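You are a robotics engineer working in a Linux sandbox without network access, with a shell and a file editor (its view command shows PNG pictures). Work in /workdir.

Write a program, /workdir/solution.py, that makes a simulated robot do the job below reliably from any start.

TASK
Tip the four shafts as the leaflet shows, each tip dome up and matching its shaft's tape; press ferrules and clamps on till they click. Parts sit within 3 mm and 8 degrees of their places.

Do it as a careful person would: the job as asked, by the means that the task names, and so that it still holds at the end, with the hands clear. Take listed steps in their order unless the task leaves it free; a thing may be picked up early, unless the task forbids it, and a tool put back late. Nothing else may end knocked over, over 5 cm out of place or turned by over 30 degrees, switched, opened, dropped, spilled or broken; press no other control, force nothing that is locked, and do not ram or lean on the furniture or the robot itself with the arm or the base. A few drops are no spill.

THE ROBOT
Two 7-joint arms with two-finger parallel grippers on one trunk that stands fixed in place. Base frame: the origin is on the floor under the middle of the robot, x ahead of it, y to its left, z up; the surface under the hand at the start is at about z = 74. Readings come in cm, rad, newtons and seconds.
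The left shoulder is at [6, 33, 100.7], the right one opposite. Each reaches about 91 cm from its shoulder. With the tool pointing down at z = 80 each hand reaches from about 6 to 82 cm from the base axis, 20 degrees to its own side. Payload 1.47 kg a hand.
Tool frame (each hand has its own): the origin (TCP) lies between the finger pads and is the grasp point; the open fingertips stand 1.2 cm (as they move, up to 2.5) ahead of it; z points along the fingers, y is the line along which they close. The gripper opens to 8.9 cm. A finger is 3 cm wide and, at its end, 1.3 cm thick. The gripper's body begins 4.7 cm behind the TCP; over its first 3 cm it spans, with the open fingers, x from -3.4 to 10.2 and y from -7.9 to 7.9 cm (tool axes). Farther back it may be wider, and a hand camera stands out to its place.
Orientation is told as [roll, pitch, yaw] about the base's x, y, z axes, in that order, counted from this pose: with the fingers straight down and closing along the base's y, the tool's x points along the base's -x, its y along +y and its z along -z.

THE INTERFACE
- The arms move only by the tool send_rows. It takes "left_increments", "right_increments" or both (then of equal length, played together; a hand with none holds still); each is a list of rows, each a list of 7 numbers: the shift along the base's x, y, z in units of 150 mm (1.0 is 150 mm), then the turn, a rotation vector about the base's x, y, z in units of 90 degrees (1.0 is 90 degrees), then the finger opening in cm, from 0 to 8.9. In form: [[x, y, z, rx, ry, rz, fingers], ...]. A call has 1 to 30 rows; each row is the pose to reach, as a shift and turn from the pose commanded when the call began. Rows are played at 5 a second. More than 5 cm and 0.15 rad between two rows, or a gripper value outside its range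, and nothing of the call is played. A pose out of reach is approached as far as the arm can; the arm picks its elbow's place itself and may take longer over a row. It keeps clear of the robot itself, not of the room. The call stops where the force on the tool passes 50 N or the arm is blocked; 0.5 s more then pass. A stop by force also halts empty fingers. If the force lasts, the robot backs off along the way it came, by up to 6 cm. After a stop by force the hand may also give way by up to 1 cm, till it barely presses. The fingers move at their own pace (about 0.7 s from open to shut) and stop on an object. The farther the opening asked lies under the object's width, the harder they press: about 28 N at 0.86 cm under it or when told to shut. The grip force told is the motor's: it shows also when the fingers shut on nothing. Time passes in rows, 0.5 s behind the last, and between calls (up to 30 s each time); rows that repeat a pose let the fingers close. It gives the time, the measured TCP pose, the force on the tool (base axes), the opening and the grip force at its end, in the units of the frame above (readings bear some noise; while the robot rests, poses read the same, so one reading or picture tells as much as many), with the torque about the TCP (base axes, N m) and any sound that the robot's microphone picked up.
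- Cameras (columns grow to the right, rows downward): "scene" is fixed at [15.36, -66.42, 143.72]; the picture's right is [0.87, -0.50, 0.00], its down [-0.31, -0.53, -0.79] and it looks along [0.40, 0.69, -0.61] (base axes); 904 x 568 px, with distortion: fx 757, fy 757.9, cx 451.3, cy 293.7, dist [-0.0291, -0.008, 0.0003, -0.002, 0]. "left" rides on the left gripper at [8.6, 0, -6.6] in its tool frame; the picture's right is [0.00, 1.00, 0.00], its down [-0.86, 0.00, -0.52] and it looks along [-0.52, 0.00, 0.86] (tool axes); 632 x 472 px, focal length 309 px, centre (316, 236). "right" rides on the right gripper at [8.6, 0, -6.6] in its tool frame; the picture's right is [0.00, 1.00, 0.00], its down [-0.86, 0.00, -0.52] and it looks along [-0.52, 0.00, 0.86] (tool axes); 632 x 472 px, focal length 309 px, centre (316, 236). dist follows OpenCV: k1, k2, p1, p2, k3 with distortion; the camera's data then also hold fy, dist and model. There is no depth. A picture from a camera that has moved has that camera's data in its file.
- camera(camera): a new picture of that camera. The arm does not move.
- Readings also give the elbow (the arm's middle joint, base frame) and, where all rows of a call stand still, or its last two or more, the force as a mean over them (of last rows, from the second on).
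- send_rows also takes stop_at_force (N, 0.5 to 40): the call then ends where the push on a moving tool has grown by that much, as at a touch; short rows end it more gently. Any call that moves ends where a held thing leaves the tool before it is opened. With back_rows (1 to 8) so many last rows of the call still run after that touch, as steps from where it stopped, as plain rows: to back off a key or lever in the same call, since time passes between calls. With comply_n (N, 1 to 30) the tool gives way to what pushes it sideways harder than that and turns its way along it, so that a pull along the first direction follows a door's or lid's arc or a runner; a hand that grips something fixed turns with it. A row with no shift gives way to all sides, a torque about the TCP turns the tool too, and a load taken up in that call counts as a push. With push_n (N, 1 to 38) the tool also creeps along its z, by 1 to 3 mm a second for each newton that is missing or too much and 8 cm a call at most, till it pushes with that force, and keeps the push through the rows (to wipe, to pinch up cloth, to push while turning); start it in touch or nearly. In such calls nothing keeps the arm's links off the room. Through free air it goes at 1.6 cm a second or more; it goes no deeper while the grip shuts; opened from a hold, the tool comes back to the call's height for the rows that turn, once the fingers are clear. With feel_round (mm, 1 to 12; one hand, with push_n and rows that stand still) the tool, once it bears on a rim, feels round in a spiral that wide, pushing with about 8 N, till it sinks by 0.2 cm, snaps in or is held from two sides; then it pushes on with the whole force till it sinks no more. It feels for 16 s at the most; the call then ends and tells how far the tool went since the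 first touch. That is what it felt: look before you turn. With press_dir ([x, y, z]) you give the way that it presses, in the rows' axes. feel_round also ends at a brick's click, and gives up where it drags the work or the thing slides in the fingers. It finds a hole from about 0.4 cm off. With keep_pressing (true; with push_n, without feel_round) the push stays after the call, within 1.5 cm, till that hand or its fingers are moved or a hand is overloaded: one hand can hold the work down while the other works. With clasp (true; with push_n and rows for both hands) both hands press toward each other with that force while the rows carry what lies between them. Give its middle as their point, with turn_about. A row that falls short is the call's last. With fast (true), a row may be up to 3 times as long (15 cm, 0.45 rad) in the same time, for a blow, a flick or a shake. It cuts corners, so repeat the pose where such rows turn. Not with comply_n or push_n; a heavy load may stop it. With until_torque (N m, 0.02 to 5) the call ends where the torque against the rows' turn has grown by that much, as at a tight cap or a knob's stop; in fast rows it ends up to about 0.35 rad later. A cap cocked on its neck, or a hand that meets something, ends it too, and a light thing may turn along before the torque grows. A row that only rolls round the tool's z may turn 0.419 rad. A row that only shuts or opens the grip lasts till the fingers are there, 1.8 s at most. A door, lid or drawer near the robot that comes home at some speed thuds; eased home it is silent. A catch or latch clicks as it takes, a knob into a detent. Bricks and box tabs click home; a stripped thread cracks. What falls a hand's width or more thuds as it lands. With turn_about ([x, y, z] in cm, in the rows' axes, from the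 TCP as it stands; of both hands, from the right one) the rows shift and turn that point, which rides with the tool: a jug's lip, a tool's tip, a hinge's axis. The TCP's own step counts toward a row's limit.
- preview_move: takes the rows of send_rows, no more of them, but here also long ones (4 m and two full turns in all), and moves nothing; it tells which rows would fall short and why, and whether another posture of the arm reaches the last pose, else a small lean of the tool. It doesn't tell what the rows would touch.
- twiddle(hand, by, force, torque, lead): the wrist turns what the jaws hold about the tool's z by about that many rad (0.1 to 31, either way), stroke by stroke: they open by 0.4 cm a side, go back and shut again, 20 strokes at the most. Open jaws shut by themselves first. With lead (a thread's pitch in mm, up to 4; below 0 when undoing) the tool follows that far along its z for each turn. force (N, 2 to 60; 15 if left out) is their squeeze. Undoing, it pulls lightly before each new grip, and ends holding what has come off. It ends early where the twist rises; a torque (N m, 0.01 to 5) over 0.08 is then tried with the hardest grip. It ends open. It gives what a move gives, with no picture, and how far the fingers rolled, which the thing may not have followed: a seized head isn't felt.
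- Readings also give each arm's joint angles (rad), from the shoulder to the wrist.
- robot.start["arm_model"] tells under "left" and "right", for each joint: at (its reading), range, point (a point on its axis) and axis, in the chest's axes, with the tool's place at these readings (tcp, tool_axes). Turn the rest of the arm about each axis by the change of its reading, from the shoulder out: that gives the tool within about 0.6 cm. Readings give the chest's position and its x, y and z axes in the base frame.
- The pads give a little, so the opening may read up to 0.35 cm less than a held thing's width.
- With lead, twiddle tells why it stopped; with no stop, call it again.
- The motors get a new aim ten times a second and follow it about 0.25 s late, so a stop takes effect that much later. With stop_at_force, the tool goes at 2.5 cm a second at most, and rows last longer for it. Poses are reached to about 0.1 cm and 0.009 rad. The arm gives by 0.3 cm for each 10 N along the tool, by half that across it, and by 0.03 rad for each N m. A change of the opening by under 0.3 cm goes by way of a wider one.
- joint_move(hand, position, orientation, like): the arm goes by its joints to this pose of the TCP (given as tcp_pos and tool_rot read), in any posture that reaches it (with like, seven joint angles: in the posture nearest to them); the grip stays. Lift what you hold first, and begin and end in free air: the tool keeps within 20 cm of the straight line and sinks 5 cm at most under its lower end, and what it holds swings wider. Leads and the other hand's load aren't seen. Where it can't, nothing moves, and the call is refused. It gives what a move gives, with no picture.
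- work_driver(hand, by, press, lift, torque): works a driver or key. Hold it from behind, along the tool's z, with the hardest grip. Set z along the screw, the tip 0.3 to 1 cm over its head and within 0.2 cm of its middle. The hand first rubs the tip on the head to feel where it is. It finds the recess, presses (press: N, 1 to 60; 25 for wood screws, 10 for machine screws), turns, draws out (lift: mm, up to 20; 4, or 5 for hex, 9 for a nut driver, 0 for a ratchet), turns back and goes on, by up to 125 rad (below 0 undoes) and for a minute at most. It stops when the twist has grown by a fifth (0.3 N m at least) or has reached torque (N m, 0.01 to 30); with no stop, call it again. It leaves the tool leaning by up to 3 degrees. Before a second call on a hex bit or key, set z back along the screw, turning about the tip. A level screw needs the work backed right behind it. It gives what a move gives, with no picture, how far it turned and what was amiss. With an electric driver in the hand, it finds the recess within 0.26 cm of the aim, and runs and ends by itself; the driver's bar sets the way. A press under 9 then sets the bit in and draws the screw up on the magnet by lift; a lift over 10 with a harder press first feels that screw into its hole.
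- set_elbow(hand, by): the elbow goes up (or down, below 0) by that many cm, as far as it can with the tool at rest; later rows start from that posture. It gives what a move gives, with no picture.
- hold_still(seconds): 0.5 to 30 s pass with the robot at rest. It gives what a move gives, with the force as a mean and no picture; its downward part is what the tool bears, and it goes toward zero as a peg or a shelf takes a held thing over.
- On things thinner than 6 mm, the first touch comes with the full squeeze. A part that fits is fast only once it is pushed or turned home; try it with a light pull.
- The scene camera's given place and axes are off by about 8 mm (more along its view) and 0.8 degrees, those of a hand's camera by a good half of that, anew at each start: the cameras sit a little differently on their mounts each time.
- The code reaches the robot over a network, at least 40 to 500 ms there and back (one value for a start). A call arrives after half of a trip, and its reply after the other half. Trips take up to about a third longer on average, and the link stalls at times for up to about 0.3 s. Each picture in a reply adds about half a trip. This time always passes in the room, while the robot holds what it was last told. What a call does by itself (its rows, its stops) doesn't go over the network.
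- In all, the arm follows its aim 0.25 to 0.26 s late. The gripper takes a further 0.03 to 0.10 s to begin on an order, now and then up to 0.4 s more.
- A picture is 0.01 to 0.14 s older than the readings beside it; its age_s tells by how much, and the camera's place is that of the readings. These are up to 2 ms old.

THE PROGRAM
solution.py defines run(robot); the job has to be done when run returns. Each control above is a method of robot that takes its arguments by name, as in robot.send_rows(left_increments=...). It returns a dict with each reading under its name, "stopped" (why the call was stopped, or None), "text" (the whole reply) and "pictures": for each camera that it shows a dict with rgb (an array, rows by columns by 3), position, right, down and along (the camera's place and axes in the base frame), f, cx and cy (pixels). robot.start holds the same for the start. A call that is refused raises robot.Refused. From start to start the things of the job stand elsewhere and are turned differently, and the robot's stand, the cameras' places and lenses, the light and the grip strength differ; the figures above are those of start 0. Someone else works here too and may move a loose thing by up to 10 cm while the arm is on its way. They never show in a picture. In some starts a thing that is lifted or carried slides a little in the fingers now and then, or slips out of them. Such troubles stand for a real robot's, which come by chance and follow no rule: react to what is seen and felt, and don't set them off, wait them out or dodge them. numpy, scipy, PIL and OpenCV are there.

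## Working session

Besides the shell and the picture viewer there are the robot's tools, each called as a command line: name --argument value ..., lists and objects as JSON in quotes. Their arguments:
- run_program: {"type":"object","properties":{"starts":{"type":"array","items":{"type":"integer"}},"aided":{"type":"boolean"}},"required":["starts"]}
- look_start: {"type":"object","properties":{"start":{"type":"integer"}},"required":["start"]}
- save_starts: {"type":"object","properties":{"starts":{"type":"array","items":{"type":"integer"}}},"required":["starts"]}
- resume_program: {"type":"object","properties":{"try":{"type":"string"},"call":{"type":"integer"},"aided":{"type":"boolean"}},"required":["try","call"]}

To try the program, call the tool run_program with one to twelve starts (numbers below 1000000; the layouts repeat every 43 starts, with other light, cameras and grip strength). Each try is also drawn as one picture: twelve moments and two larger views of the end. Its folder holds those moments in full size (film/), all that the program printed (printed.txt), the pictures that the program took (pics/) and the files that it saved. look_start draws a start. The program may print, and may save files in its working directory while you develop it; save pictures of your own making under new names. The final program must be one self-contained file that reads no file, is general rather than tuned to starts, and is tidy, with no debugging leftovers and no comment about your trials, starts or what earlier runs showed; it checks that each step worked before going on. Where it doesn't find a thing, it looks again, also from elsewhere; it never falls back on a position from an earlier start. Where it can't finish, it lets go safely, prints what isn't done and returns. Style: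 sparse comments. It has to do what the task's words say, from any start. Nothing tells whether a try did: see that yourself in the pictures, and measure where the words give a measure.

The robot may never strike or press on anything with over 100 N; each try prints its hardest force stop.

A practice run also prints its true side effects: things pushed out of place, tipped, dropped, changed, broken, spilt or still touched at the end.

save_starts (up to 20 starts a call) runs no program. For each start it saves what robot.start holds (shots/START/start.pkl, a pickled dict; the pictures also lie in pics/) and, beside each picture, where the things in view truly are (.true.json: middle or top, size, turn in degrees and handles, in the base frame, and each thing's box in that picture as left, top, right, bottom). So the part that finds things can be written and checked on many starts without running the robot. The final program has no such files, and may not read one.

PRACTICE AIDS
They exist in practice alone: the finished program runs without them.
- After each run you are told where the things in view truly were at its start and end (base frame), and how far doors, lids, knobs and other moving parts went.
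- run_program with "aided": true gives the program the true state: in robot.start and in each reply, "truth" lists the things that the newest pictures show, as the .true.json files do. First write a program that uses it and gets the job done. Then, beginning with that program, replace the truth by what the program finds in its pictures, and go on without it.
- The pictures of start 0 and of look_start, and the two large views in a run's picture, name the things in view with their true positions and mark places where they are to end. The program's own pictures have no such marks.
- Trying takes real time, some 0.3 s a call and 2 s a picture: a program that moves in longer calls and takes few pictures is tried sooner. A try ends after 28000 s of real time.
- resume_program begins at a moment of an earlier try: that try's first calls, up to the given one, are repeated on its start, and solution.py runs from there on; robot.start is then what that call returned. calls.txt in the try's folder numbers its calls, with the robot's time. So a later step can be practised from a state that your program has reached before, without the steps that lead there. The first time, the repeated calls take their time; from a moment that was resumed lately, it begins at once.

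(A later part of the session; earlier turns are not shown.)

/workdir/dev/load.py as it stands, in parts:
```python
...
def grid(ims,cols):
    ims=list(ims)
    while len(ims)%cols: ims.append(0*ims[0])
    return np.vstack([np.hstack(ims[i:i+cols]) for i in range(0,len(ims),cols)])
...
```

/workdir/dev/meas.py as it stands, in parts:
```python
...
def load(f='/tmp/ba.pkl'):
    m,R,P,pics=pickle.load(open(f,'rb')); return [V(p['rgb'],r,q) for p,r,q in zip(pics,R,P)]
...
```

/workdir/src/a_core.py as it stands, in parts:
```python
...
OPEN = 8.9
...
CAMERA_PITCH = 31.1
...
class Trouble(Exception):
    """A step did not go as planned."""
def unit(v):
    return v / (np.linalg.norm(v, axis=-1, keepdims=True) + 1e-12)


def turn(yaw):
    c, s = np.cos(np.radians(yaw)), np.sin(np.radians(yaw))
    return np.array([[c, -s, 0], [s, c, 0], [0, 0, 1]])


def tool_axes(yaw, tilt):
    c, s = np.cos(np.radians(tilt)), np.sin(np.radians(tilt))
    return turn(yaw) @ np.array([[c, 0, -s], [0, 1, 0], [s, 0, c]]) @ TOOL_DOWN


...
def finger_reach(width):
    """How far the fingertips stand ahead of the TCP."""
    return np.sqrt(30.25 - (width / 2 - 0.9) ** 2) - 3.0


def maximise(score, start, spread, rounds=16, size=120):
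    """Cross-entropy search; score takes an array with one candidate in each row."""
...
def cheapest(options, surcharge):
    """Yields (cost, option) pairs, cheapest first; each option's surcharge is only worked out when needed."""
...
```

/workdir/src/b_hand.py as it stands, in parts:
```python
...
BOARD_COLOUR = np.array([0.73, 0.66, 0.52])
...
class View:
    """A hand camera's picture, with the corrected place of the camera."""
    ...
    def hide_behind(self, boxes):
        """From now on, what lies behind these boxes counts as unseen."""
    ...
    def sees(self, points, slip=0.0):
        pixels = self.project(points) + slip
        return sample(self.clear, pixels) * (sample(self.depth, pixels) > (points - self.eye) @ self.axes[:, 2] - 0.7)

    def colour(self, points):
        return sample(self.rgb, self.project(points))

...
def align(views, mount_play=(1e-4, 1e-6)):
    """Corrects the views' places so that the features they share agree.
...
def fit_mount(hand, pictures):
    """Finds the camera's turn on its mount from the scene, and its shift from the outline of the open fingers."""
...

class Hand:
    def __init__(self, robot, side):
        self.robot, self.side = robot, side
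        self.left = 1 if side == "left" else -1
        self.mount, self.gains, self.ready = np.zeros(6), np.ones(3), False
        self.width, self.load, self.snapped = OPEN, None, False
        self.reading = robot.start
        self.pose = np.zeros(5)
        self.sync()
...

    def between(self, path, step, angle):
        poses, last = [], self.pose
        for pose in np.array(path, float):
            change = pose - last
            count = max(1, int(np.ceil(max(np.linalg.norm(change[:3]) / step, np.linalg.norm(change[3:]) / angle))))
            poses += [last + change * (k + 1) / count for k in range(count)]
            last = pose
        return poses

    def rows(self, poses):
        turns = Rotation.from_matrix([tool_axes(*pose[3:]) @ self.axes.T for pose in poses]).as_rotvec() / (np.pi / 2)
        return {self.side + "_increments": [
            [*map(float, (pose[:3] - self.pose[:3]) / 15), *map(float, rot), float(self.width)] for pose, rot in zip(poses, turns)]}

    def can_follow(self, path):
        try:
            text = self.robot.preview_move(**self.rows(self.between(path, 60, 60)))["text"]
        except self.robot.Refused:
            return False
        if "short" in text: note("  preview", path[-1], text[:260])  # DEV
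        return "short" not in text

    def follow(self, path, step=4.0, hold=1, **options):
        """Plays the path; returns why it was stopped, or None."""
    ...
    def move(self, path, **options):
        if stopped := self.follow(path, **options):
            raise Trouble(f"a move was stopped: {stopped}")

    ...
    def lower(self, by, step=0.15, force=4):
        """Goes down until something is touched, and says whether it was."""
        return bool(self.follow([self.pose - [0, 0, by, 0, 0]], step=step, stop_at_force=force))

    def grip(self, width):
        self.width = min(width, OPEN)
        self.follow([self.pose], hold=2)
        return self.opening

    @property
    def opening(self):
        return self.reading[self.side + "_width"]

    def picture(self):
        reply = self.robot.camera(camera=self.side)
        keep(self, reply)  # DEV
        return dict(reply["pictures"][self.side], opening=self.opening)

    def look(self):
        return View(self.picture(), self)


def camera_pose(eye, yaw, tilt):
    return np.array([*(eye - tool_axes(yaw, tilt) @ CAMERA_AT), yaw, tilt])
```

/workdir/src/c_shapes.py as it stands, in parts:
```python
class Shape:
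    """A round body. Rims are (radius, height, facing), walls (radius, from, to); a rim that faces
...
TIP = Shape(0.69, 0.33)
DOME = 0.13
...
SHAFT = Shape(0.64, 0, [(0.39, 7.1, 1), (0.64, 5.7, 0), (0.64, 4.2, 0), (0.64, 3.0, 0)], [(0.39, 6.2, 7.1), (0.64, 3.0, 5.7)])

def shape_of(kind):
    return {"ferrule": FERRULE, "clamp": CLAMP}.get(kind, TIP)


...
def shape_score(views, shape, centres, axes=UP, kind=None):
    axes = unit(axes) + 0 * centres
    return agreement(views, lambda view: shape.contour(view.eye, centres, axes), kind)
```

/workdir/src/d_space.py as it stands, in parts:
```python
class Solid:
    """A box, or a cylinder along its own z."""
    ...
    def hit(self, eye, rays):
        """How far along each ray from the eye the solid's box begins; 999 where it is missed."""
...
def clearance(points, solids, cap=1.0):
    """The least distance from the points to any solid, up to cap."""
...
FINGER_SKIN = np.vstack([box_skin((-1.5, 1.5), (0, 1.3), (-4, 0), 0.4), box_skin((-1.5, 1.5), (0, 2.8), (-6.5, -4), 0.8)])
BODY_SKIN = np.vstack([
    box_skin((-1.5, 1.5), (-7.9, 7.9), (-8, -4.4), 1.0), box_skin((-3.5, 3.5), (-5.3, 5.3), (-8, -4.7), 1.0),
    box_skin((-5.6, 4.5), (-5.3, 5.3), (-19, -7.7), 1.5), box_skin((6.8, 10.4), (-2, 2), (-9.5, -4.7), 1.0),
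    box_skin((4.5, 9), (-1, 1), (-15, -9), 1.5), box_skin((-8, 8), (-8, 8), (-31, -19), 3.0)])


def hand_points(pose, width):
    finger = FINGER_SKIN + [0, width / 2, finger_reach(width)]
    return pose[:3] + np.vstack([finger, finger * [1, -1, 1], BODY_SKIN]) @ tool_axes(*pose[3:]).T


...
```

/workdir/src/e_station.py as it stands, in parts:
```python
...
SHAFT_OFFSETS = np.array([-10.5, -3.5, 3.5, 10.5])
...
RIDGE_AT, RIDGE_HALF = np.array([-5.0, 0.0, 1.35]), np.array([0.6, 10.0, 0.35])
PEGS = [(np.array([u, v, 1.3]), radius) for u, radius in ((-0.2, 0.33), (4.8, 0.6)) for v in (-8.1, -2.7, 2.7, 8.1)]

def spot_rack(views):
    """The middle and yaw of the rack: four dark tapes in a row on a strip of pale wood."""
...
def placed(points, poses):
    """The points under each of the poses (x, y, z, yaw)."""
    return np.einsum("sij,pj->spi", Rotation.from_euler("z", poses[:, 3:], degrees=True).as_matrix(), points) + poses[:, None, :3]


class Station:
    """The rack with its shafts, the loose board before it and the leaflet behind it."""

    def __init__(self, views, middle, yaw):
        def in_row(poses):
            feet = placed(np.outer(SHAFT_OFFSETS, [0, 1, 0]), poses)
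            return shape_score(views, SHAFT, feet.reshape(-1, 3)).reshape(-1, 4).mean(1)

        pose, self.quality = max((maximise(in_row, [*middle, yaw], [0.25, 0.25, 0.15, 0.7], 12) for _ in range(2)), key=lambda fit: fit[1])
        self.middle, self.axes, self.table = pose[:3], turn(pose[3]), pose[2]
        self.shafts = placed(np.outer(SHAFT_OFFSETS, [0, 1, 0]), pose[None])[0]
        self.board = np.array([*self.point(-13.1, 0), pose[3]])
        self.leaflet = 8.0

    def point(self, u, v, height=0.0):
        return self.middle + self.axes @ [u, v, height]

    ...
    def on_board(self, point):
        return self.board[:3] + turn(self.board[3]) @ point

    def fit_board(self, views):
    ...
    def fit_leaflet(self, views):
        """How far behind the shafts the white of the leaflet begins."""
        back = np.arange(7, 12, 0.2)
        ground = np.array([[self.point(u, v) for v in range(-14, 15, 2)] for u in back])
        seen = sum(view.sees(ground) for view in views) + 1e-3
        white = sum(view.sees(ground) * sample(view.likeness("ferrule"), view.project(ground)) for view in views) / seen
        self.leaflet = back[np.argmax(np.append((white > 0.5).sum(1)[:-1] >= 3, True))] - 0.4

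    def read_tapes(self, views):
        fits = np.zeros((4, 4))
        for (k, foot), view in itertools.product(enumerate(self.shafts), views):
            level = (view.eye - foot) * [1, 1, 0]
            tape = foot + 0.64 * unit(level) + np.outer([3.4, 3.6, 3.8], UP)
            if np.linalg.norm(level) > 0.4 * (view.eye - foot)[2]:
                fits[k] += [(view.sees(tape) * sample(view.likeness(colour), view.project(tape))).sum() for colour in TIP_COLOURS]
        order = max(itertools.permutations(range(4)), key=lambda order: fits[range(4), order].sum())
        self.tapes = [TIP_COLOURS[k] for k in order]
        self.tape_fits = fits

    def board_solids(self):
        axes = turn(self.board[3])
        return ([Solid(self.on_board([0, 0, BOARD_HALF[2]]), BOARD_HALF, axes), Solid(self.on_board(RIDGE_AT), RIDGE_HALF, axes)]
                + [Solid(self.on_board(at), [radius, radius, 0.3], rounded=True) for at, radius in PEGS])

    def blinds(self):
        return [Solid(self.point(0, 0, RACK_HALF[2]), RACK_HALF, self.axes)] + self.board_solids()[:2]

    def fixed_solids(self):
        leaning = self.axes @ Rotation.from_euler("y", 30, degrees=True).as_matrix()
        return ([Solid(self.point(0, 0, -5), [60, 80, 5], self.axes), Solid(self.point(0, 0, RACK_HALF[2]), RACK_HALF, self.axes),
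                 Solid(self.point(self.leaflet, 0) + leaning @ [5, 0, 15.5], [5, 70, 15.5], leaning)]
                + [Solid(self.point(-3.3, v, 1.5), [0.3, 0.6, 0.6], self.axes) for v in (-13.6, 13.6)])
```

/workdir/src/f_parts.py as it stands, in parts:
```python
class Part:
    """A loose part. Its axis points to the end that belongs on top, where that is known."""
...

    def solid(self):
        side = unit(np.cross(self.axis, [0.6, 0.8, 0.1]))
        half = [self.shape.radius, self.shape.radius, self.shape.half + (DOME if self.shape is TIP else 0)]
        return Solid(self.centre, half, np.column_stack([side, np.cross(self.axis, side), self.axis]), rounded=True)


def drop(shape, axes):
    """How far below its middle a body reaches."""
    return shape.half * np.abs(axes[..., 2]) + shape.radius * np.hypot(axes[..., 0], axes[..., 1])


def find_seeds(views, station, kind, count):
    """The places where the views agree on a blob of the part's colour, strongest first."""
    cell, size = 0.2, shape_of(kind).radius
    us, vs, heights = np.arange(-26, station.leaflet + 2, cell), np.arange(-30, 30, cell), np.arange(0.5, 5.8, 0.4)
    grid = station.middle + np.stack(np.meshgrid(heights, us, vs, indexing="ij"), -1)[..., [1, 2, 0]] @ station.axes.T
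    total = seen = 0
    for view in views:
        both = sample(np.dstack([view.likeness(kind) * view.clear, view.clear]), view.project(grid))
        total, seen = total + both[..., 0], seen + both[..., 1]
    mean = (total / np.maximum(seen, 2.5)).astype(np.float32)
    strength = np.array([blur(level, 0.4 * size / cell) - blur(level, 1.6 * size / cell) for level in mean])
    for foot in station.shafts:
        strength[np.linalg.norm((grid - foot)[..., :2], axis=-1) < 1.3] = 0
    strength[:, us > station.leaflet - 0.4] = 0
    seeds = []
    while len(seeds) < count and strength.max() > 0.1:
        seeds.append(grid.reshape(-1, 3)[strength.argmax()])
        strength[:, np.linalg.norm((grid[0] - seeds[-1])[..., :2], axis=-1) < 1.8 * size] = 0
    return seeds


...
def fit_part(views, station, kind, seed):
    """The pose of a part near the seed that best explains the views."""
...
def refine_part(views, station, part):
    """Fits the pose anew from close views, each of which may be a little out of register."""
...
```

```bash
cd /workdir && python3 - <<'E'
p='src/b_hand.py'; s=open(p).read()
s=s.replace('''        return bool(self.follow([self.pose - [0, 0, by, 0, 0]], step=step, stop_at_force=force))
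''','''        start = self.pose.copy()
        stopped = self.follow([start - [0, 0, by, 0, 0]], step=step, stop_at_force=force)
        if stopped and "as much as was asked" not in stopped:
            raise Trouble(f"a move was stopped: {stopped}")
        self.pose, self.axes = np.array([*start[:2], self.pose[2], *start[3:]]), tool_axes(*start[3:])
        return bool(stopped)
''')
open(p,'w').write(s)

p='src/c_shapes.py'; s=open(p).read()
s=s.replace('''

def shape_of''','''FERRULED_SHAFT = Shape(0.64, 0, [(0.64, 7.75, 1), (0.64, 5.7, 0), (0.64, 4.2, 0), (0.64, 3.0, 0)], [(0.64, 3.0, 7.7)])
SHAFT_FOOT = Shape(0.64, 0, [(0.64, 4.2, 0), (0.64, 3.0, 0)], [(0.64, 3.0, 4.8)])


def shape_of''')
open(p,'w').write(s)

p='src/d_space.py'; s=open(p).read()
s=s[:s.index('def hand_points')]+'''def finger_points(pose, opening):
    finger = FINGER_SKIN + [0, opening / 2, finger_reach(opening)]
    return pose[:3] + np.vstack([finger, finger * [1, -1, 1]]) @ tool_axes(*pose[3:]).T


def body_points(pose):
    return pose[:3] + BODY_SKIN @ tool_axes(*pose[3:]).T


def strain(hand, pose):
    """The distance from the shoulder to the wrist."""
    return np.linalg.norm(pose[:3] - 24.7 * tool_axes(*pose[3:])[:, 2] - [6, 33 * hand.left, 100.7])
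'''
s=s.replace('''def finger_points''','''REACH = 69.0


def finger_points''').replace(''', 3.0)])


REACH''',''', 3.0)])
REACH''')
open(p,'w').write(s)

p='src/e_station.py'; s=open(p).read()
s=s.replace('''        self.tape_fits = fits
''','')
s=s.replace('''        self.leaflet = 8.0
''','''        self.leaflet = 8.0
        self.tapes = []
        self.stacks = [0, 0, 0, 0]
''')
s=s.replace('''PEGS = [''','''# A shaft's stack counts its ferrule, tip and clamp; these are the heights of its top.
STACK_TOPS = (7.1, 7.75, 8.55, 9.6)
PEGS = [''')
s=s.replace('''    def blinds(self):''','''    def shaft_solids(self):
        return [Solid(foot, [1.1 if stack == 3 else 0.7] * 2 + [STACK_TOPS[stack]], rounded=True) for foot, stack in zip(self.shafts, self.stacks)]

    def blinds(self):''')
s=s.replace('''    def board_solids(self):''','''    def board_colour(self, views):
        spots = np.array([self.on_board([u, v, 1]) for u in np.arange(-3.5, 6, 0.5) for v in np.arange(-9.5, 10, 0.5)])
        return np.median(np.vstack([view.colour(spots)[view.sees(spots) > 0.99] for view in views]), 0)

    def board_solids(self):''')
open(p,'w').write(s)

p='src/f_parts.py'; s=open(p).read()
s=s.replace('''    def solid(self):
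        side = unit(np.cross(self.axis, [0.6, 0.8, 0.1]))
        half = [self.shape.radius, self.shape.radius, self.shape.half + (DOME if self.shape is TIP else 0)]
        return Solid(self.centre, half, np.column_stack([side, np.cross(self.axis, side), self.axis]), rounded=True)
''','''    @property
    def bottom(self):
        return self.centre[2] - drop(self.shape, self.axis)

    def solid(self):
        side = unit(np.cross(self.axis, [0.6, 0.8, 0.1]))
        half = [self.shape.radius, self.shape.radius, self.shape.half + (DOME if self.shape is TIP else 0)]
        return Solid(self.centre, half, np.column_stack([side, np.cross(self.axis, side), self.axis]), rounded=True)

    def disc(self, spots, end):
        """Points on an end face, from spots on the unit disc."""
        return self.centre + np.column_stack([self.shape.radius * spots, np.full(len(spots), end * self.shape.half)]) @ self.solid().axes.T

    def skin(self):
        return np.vstack([self.disc(RING, end) for end in (-1, 0, 1)])

    def moved(self, rotation, shift):
        part = Part(self.kind, rotation @ self.centre + shift, rotation @ self.axis, self.score)
        part.known_way = self.known_way
        return part
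''')
s='''RING = np.array([turn(angle)[:2, 0] for angle in range(0, 360, 30)])
DISC = np.array([spot for spot in itertools.product(np.linspace(-1, 1, 21), repeat=2) if np.hypot(*spot) <= 1])


'''+s
s+='''

def end_faces(views, part, end):
    """The log brightness over one end of the part, in each view that shows it."""
    face = part.disc(0.76 * DISC, end)
    return [np.log(view.colour(face).max(1) + 0.02) for view in views
            if end * unit(view.eye - part.centre) @ part.axis > 0.35 and view.sees(face).mean() > 0.95]


def dome_shading(faces):
    """How much a tip's face darkens toward its rim: about 0.035 on a dome, and nothing on the flat."""
    terms = np.column_stack([(DISC ** 2).sum(1), DISC, np.ones(len(DISC))])
    return -np.median([np.linalg.lstsq(terms, face, rcond=None)[0][0] for face in faces])


def dome_outline(views, part, end):
    """How much better a dome than a flat explains the outline of a tip's end, in the views that see it edge on."""
    across, verdicts = np.linspace(-0.6, 0.6, 13)[:, None], []
    for view in views:
        toward = unit(view.eye - part.centre)
        if abs(toward @ part.axis) < 0.3:
            side = unit(np.cross(part.axis, toward))
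            back = np.sign(toward @ part.axis * end) * np.cross(part.axis, side)
            bulges = np.array([0, DOME])[:, None, None] * (1 - across ** 2)
            rim = part.centre + TIP.radius * (across * side + np.sqrt(1 - across ** 2) * back)
            ...
    return 0.0


def find_top(views, part):
    """Turns the part's axis to the end that belongs on top: a tip's dome, or the closed end of the others."""
    votes = []
    for end in (1, -1):
        faces = end_faces(views, part, end)
        if faces and part.shape is not TIP:
            votes.append(end * np.clip(0.05 - np.median([np.median(np.abs(face - np.median(face))) for face in faces]), -0.05, 1))
        elif faces and end * part.axis[2] > 0.5:
            votes.append(end * (dome_shading(faces) - 0.008))
    note("  top votes", part.kind, part.axis, np.array(votes) * 100)  # DEV
    part.known_way = bool(votes)
    if (sum(votes) if votes else part.axis[2]) < 0:
        part.axis = -part.axis
'''
s=s[:s.index('def dome_outline')]+s[s.index('def find_top'):]
open(p,'w').write(s)
E
cat > src/g_bench.py <<'E'
OVERVIEWS = [((30, 12, 114), 0, -5), ((32, 0, 110), 0, 0), ((34, -10, 114), 25, -10)]
# Close views, as the hand's tilt, how far above the picture's middle the part shows, and its distance.
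CLOSE_VIEWS = [(20, 11, 14.5), (10, 10, 16.5), (0, 8, 19.5), (-15, 5, 22)]
SURE = {"ferrule": 0.5, "clamp": 0.4}
OWN_WIDTH = 17.3


class Bench:
    """What is known of the work place, and how the hands get about it and look at it."""

    def __init__(self, robot):
        self.hands = [Hand(robot, "right"), Hand(robot, "left")]
        self.hand = self.station = None
        self.parts, self.doubtful, self.strangers, self.clutter = [], [], [], []

    def solids(self, without=None):
        station = self.station
        return (station.fixed_solids() + station.board_solids() + station.shaft_solids()
                + [part.solid() for part in self.parts if part is not without])

    def airspace(self):
        """What a hand on its way keeps clear of: the fixed things, and a layer that covers all loose ones."""
        station = self.station
        return station.fixed_solids() + station.shaft_solids() + [Solid(station.point(0, 0), [28, 80, 6.2], station.axes)]

    def is_free(self, pose, solids, margin, opening=None):
        hand = self.hand
        points = [finger_points(pose, hand.width if opening is None else opening)[::3], body_points(pose)]
        if hand.load:
            points.append(hand.load.moved(tool_axes(*pose[3:]), pose[:3]).skin())
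        return clearance(np.vstack(points), solids, margin) >= margin

    def route(self, goal, start=None):
        """The lowest clear path up, across and down to the goal, or None."""
        start = self.hand.pose if start is None else start
        solids, hub = self.airspace(), self.station.point(-11, 0)
        for rise, by_hub in sorted(itertools.product((0, 1, 2, 4, 6, 8, 11, 15, 20), (False, True)), key=lambda way: way[0] + 7 * way[1]):
            level = max(start[2], goal[2]) + rise
            places = [(start, start)] + [(hub, start), (hub, goal)] * by_hub + [(goal, goal)]
            across = [np.array([*place[:2], level, *attitude[3:]]) for place, attitude in places]
            if all(self.is_free(pose, solids, 0.6) for pose in between(across[0], across, 2, 10)):
                return across + [goal]
        return None

    def try_travel(self, goal):
        path = self.route(goal) if strain(self.hand, goal) < REACH else None
        if not path or not self.hand.can_follow(path):
            return False
        self.hand.move(path, hold=2)
        return True

    def travel(self, goal):
        if not self.try_travel(goal):
            raise Trouble("no way to the next place")

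    def park(self, hand):
        level = max(hand.pose[2], 100 if self.station else 112)
        back = min(hand.pose[0], 42)
        hand.move([[*hand.pose[:2], level, *hand.pose[3:]], [back, hand.pose[1], level, *hand.pose[3:]], [30, 48 * hand.left, 112, 60 * hand.left, 0]])

    def use(self, hand):
        if hand is not self.hand:
            if self.hand:
                self.park(self.hand)
            self.hand = hand
            hand.grip(OPEN)
        if not hand.ready:
            self.get_ready()

    def overview(self, shift):
        hand, pictures = self.hand, []
        for (x, y, z), yaw, tilt in OVERVIEWS:
            hand.follow([camera_pose(np.array([x, y * hand.left, z]) + shift, yaw * hand.left, tilt)], hold=2)
            pictures.append(hand.picture())
        return pictures

    def get_ready(self):
        """Calibrates the hand's camera while it looks the place over."""
        hand = self.hand
        for shift in ([0, 0, 0], [6, 0, 0], [0, 8, 2], [0, -8, 2]):
            pictures = self.overview(shift)
            fit_mount(hand, pictures)
            if self.station:
                break
            views = [View(picture, hand) for picture in pictures]
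            middle, yaw = spot_rack(views)
            if middle is not None:
                self.station = Station(middle, yaw)
                break
        else:
            raise Trouble("the rack was not found")
        survey = self.survey_pictures(0)
        fit_mount(hand, pictures + survey)
        views = [View(picture, hand) for picture in survey]
        align(views)
        if not self.station.tapes:
            self.station.fit_shafts(views)
        self.station.fit_board(views)
        hand.gains = BOARD_COLOUR / self.station.board_colour(views)
        hand.ready = True
        note("ready", hand.side, hand.mount * [1, 1, 1, 57, 57, 57], hand.gains, len(survey), self.station.middle, self.station.quality, self.station.board)  # DEV
        self.take_stock(survey)

    def survey_pictures(self, spread):
        hand, station, pictures = self.hand, self.station, []
        places = [(u, v) for k, v in enumerate(np.array([-15, -5, 5, 15]) * (1 + 0.35 * spread) * -hand.left) for u in (-18, -2)[::1 - k % 2 * 2]]
        for u, v in places:
            for pull, yaw in itertools.product((0, 4, 8, 12), hand.left * np.array([90, 120, 60, 150, 30, 0])):
                eye = station.point(u + spread, v, 25)
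                eye = eye + pull * unit(([6, 33 * hand.left, 0] - eye) * [1, 1, 0])
                toward = turn(yaw)[:, 0] @ (station.point(-10, 0.1 * spread * v) - eye)
                pose = camera_pose(eye, yaw, np.clip(-27 + 0.9 * toward, -45, 10))
                if self.is_free(pose, self.airspace(), 0.6) and self.try_travel(pose):
                    pictures.append(hand.picture())
                    break
        return pictures

    def survey(self, spread=0):
        self.hand.grip(OPEN)
        self.take_stock(self.survey_pictures(spread))

    def take_stock(self, pictures):
        """Finds the board, the loose parts and the neighbours' things in the pictures of a survey."""
        station = self.station
        views = [View(picture, self.hand) for picture in pictures]
        points, _ = align(views)
        station.fit_board(views)
        if not station.tapes:
            station.fit_leaflet(views)
            station.read_tapes(views)
        for view in views:
            view.hide_behind(station.blinds())
        wanted = station.wanted()
        found = [fit_part(views, station, kind, seed) for kind in dict.fromkeys(wanted)
                 for seed in find_seeds(views, station, kind, wanted.count(kind) + 4)]
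        self.parts, self.doubtful = [], []
        for part in sorted(found, key=lambda part: -self.promise(part)):
            if part.score > 0.33 and all(other.solid().distance(part.centre[None])[0] > 0.3 for other in self.parts):
                (self.parts if part.kind in wanted else self.doubtful).append(part)
                if part.kind in wanted:
                    wanted.remove(part.kind)
        local = station.local(points)
        foreign = points[(np.abs(local[:, 1]) > OWN_WIDTH) & (local[:, 2] > 0.5) & (local[:, 2] < 7) & (local[:, 0] < station.leaflet - 1)]
        self.clutter = [point for point in foreign if (np.linalg.norm(foreign - point, axis=1) < 0.8).sum() > 2]
        note("stock", station.tapes, station.leaflet, station.board, len(self.clutter), "missing", wanted, *[f"\n   {p.kind} {p.centre} {p.lean:.0f} {p.score:.2f}" + "?" * (p in self.doubtful) for p in self.parts + self.doubtful])  # DEV

    def promise(self, part):
        """How likely a find is to be one of the job's parts."""
        abroad = abs(self.station.local(part.centre)[1]) > OWN_WIDTH
        mistaken = any(kind == part.kind and np.linalg.norm(part.centre - place) < 1 for kind, place in self.strangers)
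        return part.score - SURE.get(part.kind, 0.45) - 0.15 * abroad - 0.3 * mistaken

    def close_view(self, part, taken):
        """A close picture of the part from a side that adds to the views taken, or None."""
        hand, skin = self.hand, part.skin()
        blockers = self.solids(part)[1:]
        blockers += [Solid(point, [0.4] * 3) for point in self.clutter if 1.2 < part.solid().distance(point[None])[0] < 6]
        options = []
        for yaw, (tilt, up, distance) in itertools.product(range(-30, 300, 15), CLOSE_VIEWS):
            yaw, sight = yaw * hand.left, np.radians(CAMERA_PITCH - up)
            toward = tool_axes(yaw, tilt) @ [-np.sin(sight), 0, np.cos(sight)]
            alike = max([toward @ unit(part.centre - view.eye) for view in taken], default=0.6)
            end_on = abs(toward @ part.axis) if 50 < part.lean < 130 and len(taken) != 1 else 0
            travel = abs(yaw - hand.pose[3]) / 600 + max(abs(yaw * hand.left - 100) - 100, 0) / 150
            options.append(((distance - 14) / 25 + 3 * max(alike - 0.6, 0) + travel - end_on, (part.centre - distance * toward, yaw, tilt)))

        def hidden(option):
            pose = camera_pose(*option)
            if strain(hand, pose) > REACH or not self.is_free(pose, self.airspace(), 0.6):
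                return np.inf
            return 2 * np.mean(np.min([solid.hit(option[0], skin - option[0]) for solid in blockers], 0) < 0.96)

        for _, option in itertools.islice(cheapest(options, hidden), 6):
            if self.try_travel(camera_pose(*option)):
                view = hand.look()
                view.hide_behind(self.station.blinds() + [other.solid() for other in self.parts if other is not part])
                return view
        return None

    def inspect(self, part):
        """Measures the part from close by, following it if it has moved a little; False if it is not there."""
        self.hand.grip(OPEN)
        views, seen = [], part
        for _ in range(5):
            view = self.close_view(seen, views)
            if not view:
                break
            views.append(view)
            if len(views) < 3:
                continue
            seed = min([seen.centre] + [place for place in find_seeds(views, self.station, part.kind, 1, seen.centre, 2.2)], key=lambda place: place is seen.centre)
            seen = refine_part(views, self.station, fit_part(views, self.station, part.kind, seed))
            find_top(views, seen)
            note("inspect", len(views), seen.kind, seen.centre, seen.axis, round(seen.lean), round(seen.score, 2), seen.known_way, truth_near(seen.centre))  # DEV
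            if seen.score < 0.3:
                break
            if seen.score > SURE.get(part.kind, 0.45) - 0.05 and (seen.known_way or seen.shape is TIP):
                break
        if seen is part or seen.score < SURE.get(part.kind, 0.45) - 0.11:
            return False
        part.centre, part.axis, part.score, part.known_way = seen.centre, seen.axis, seen.score, seen.known_way
        return True
E
python3 - <<'E'
p='/workdir/src/b_hand.py'; s=open(p).read()
a=s.index('    def between('); b=s.index('    def rows(')
s=s[:a]+s[b:]
s=s.replace('self.between(path,','between(self.pose, path,')
s=s.replace('''class Hand:''','''def between(start, path, step, angle):
    """Poses along a path, at most step and angle apart."""
    poses = []
    for pose in np.array(path, float):
        change = pose - start
        count = max(1, int(np.ceil(max(np.linalg.norm(change[:3]) / step, np.linalg.norm(change[3:]) / angle))))
        poses += [start + change * (k + 1) / count for k in range(count)]
        start = pose
    return poses


class Hand:''')
open(p,'w').write(s)
p='/workdir/src/e_station.py'; s=open(p).read()
a=s.index('    def __init__(self, views, middle, yaw)'); b=s.index('    def point(')
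s=s[:a]+'''    def __init__(self, middle, yaw):
        self.place(np.array([*middle, yaw]))
        self.board = np.array([*self.point(-13.1, 0), yaw])
        self.leaflet, self.tapes, self.stacks = 8.0, [], [0, 0, 0, 0]

    def place(self, pose):
        self.middle, self.axes, self.table, self.yaw = pose[:3], turn(pose[3]), pose[2], pose[3]
        self.shafts = placed(np.outer(SHAFT_OFFSETS, [0, 1, 0]), pose[None])[0]

    def fit_shafts(self, views):
        def in_row(poses):
            feet = placed(np.outer(SHAFT_OFFSETS, [0, 1, 0]), poses)
            return shape_score(views, SHAFT, feet.reshape(-1, 3)).reshape(-1, 4).mean(1)

        fits = [maximise(in_row, [*self.middle, self.yaw], [0.25, 0.25, 0.15, 0.7], 12) for _ in range(2)]
        pose, self.quality = max(fits, key=lambda fit: fit[1])
        self.place(pose)
        self.board[2] = self.table

    def needs(self, shaft):
        """The parts that a shaft still lacks, in their order."""
        return ["ferrule", self.tapes[shaft], "clamp"][self.stacks[shaft]:]

    def wanted(self):
        return [kind for shaft in range(4) for kind in self.needs(shaft)]

'''+s[b:]
open(p,'w').write(s)
p='/workdir/src/f_parts.py'; s=open(p).read()
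s=s.replace('def find_seeds(views, station, kind, count):','def find_seeds(views, station, kind, count, near=None, reach=0.0):')
s=s.replace('''np.arange(0.5, 5.8, 0.4)
''','''np.arange(0.5, 5.8, 0.4)
    if reach:
        us, vs = (middle + np.arange(-reach - 2, reach + 2, cell) for middle in station.local(near)[:2])
''')
s=s.replace('''    seeds = []
''','''    if reach:
        strength[:, np.linalg.norm((grid[0] - near)[..., :2], axis=-1) > reach] = 0
    seeds = []
''')
open(p,'w').write(s)
p='/workdir/src/g_bench.py'; s=open(p).read()
s=s.replace('''            seed = min([seen.centre] + [place for place in find_seeds(views, self.station, part.kind, 1, seen.centre, 2.2)], key=lambda place: place is seen.centre)
            seen = refine_part(views, self.station, fit_part(views, self.station, part.kind, seed))
''','''            seeds = [seen.centre] + find_seeds(views, self.station, part.kind, 1, seen.centre, 2.2)
            fits = [fit_part(views, self.station, part.kind, seed) for seed in seeds]
            seen = refine_part(views, self.station, max(fits, key=lambda fit: fit.score))
''')
open(p,'w').write(s)
E
```

```text
(no output)
```

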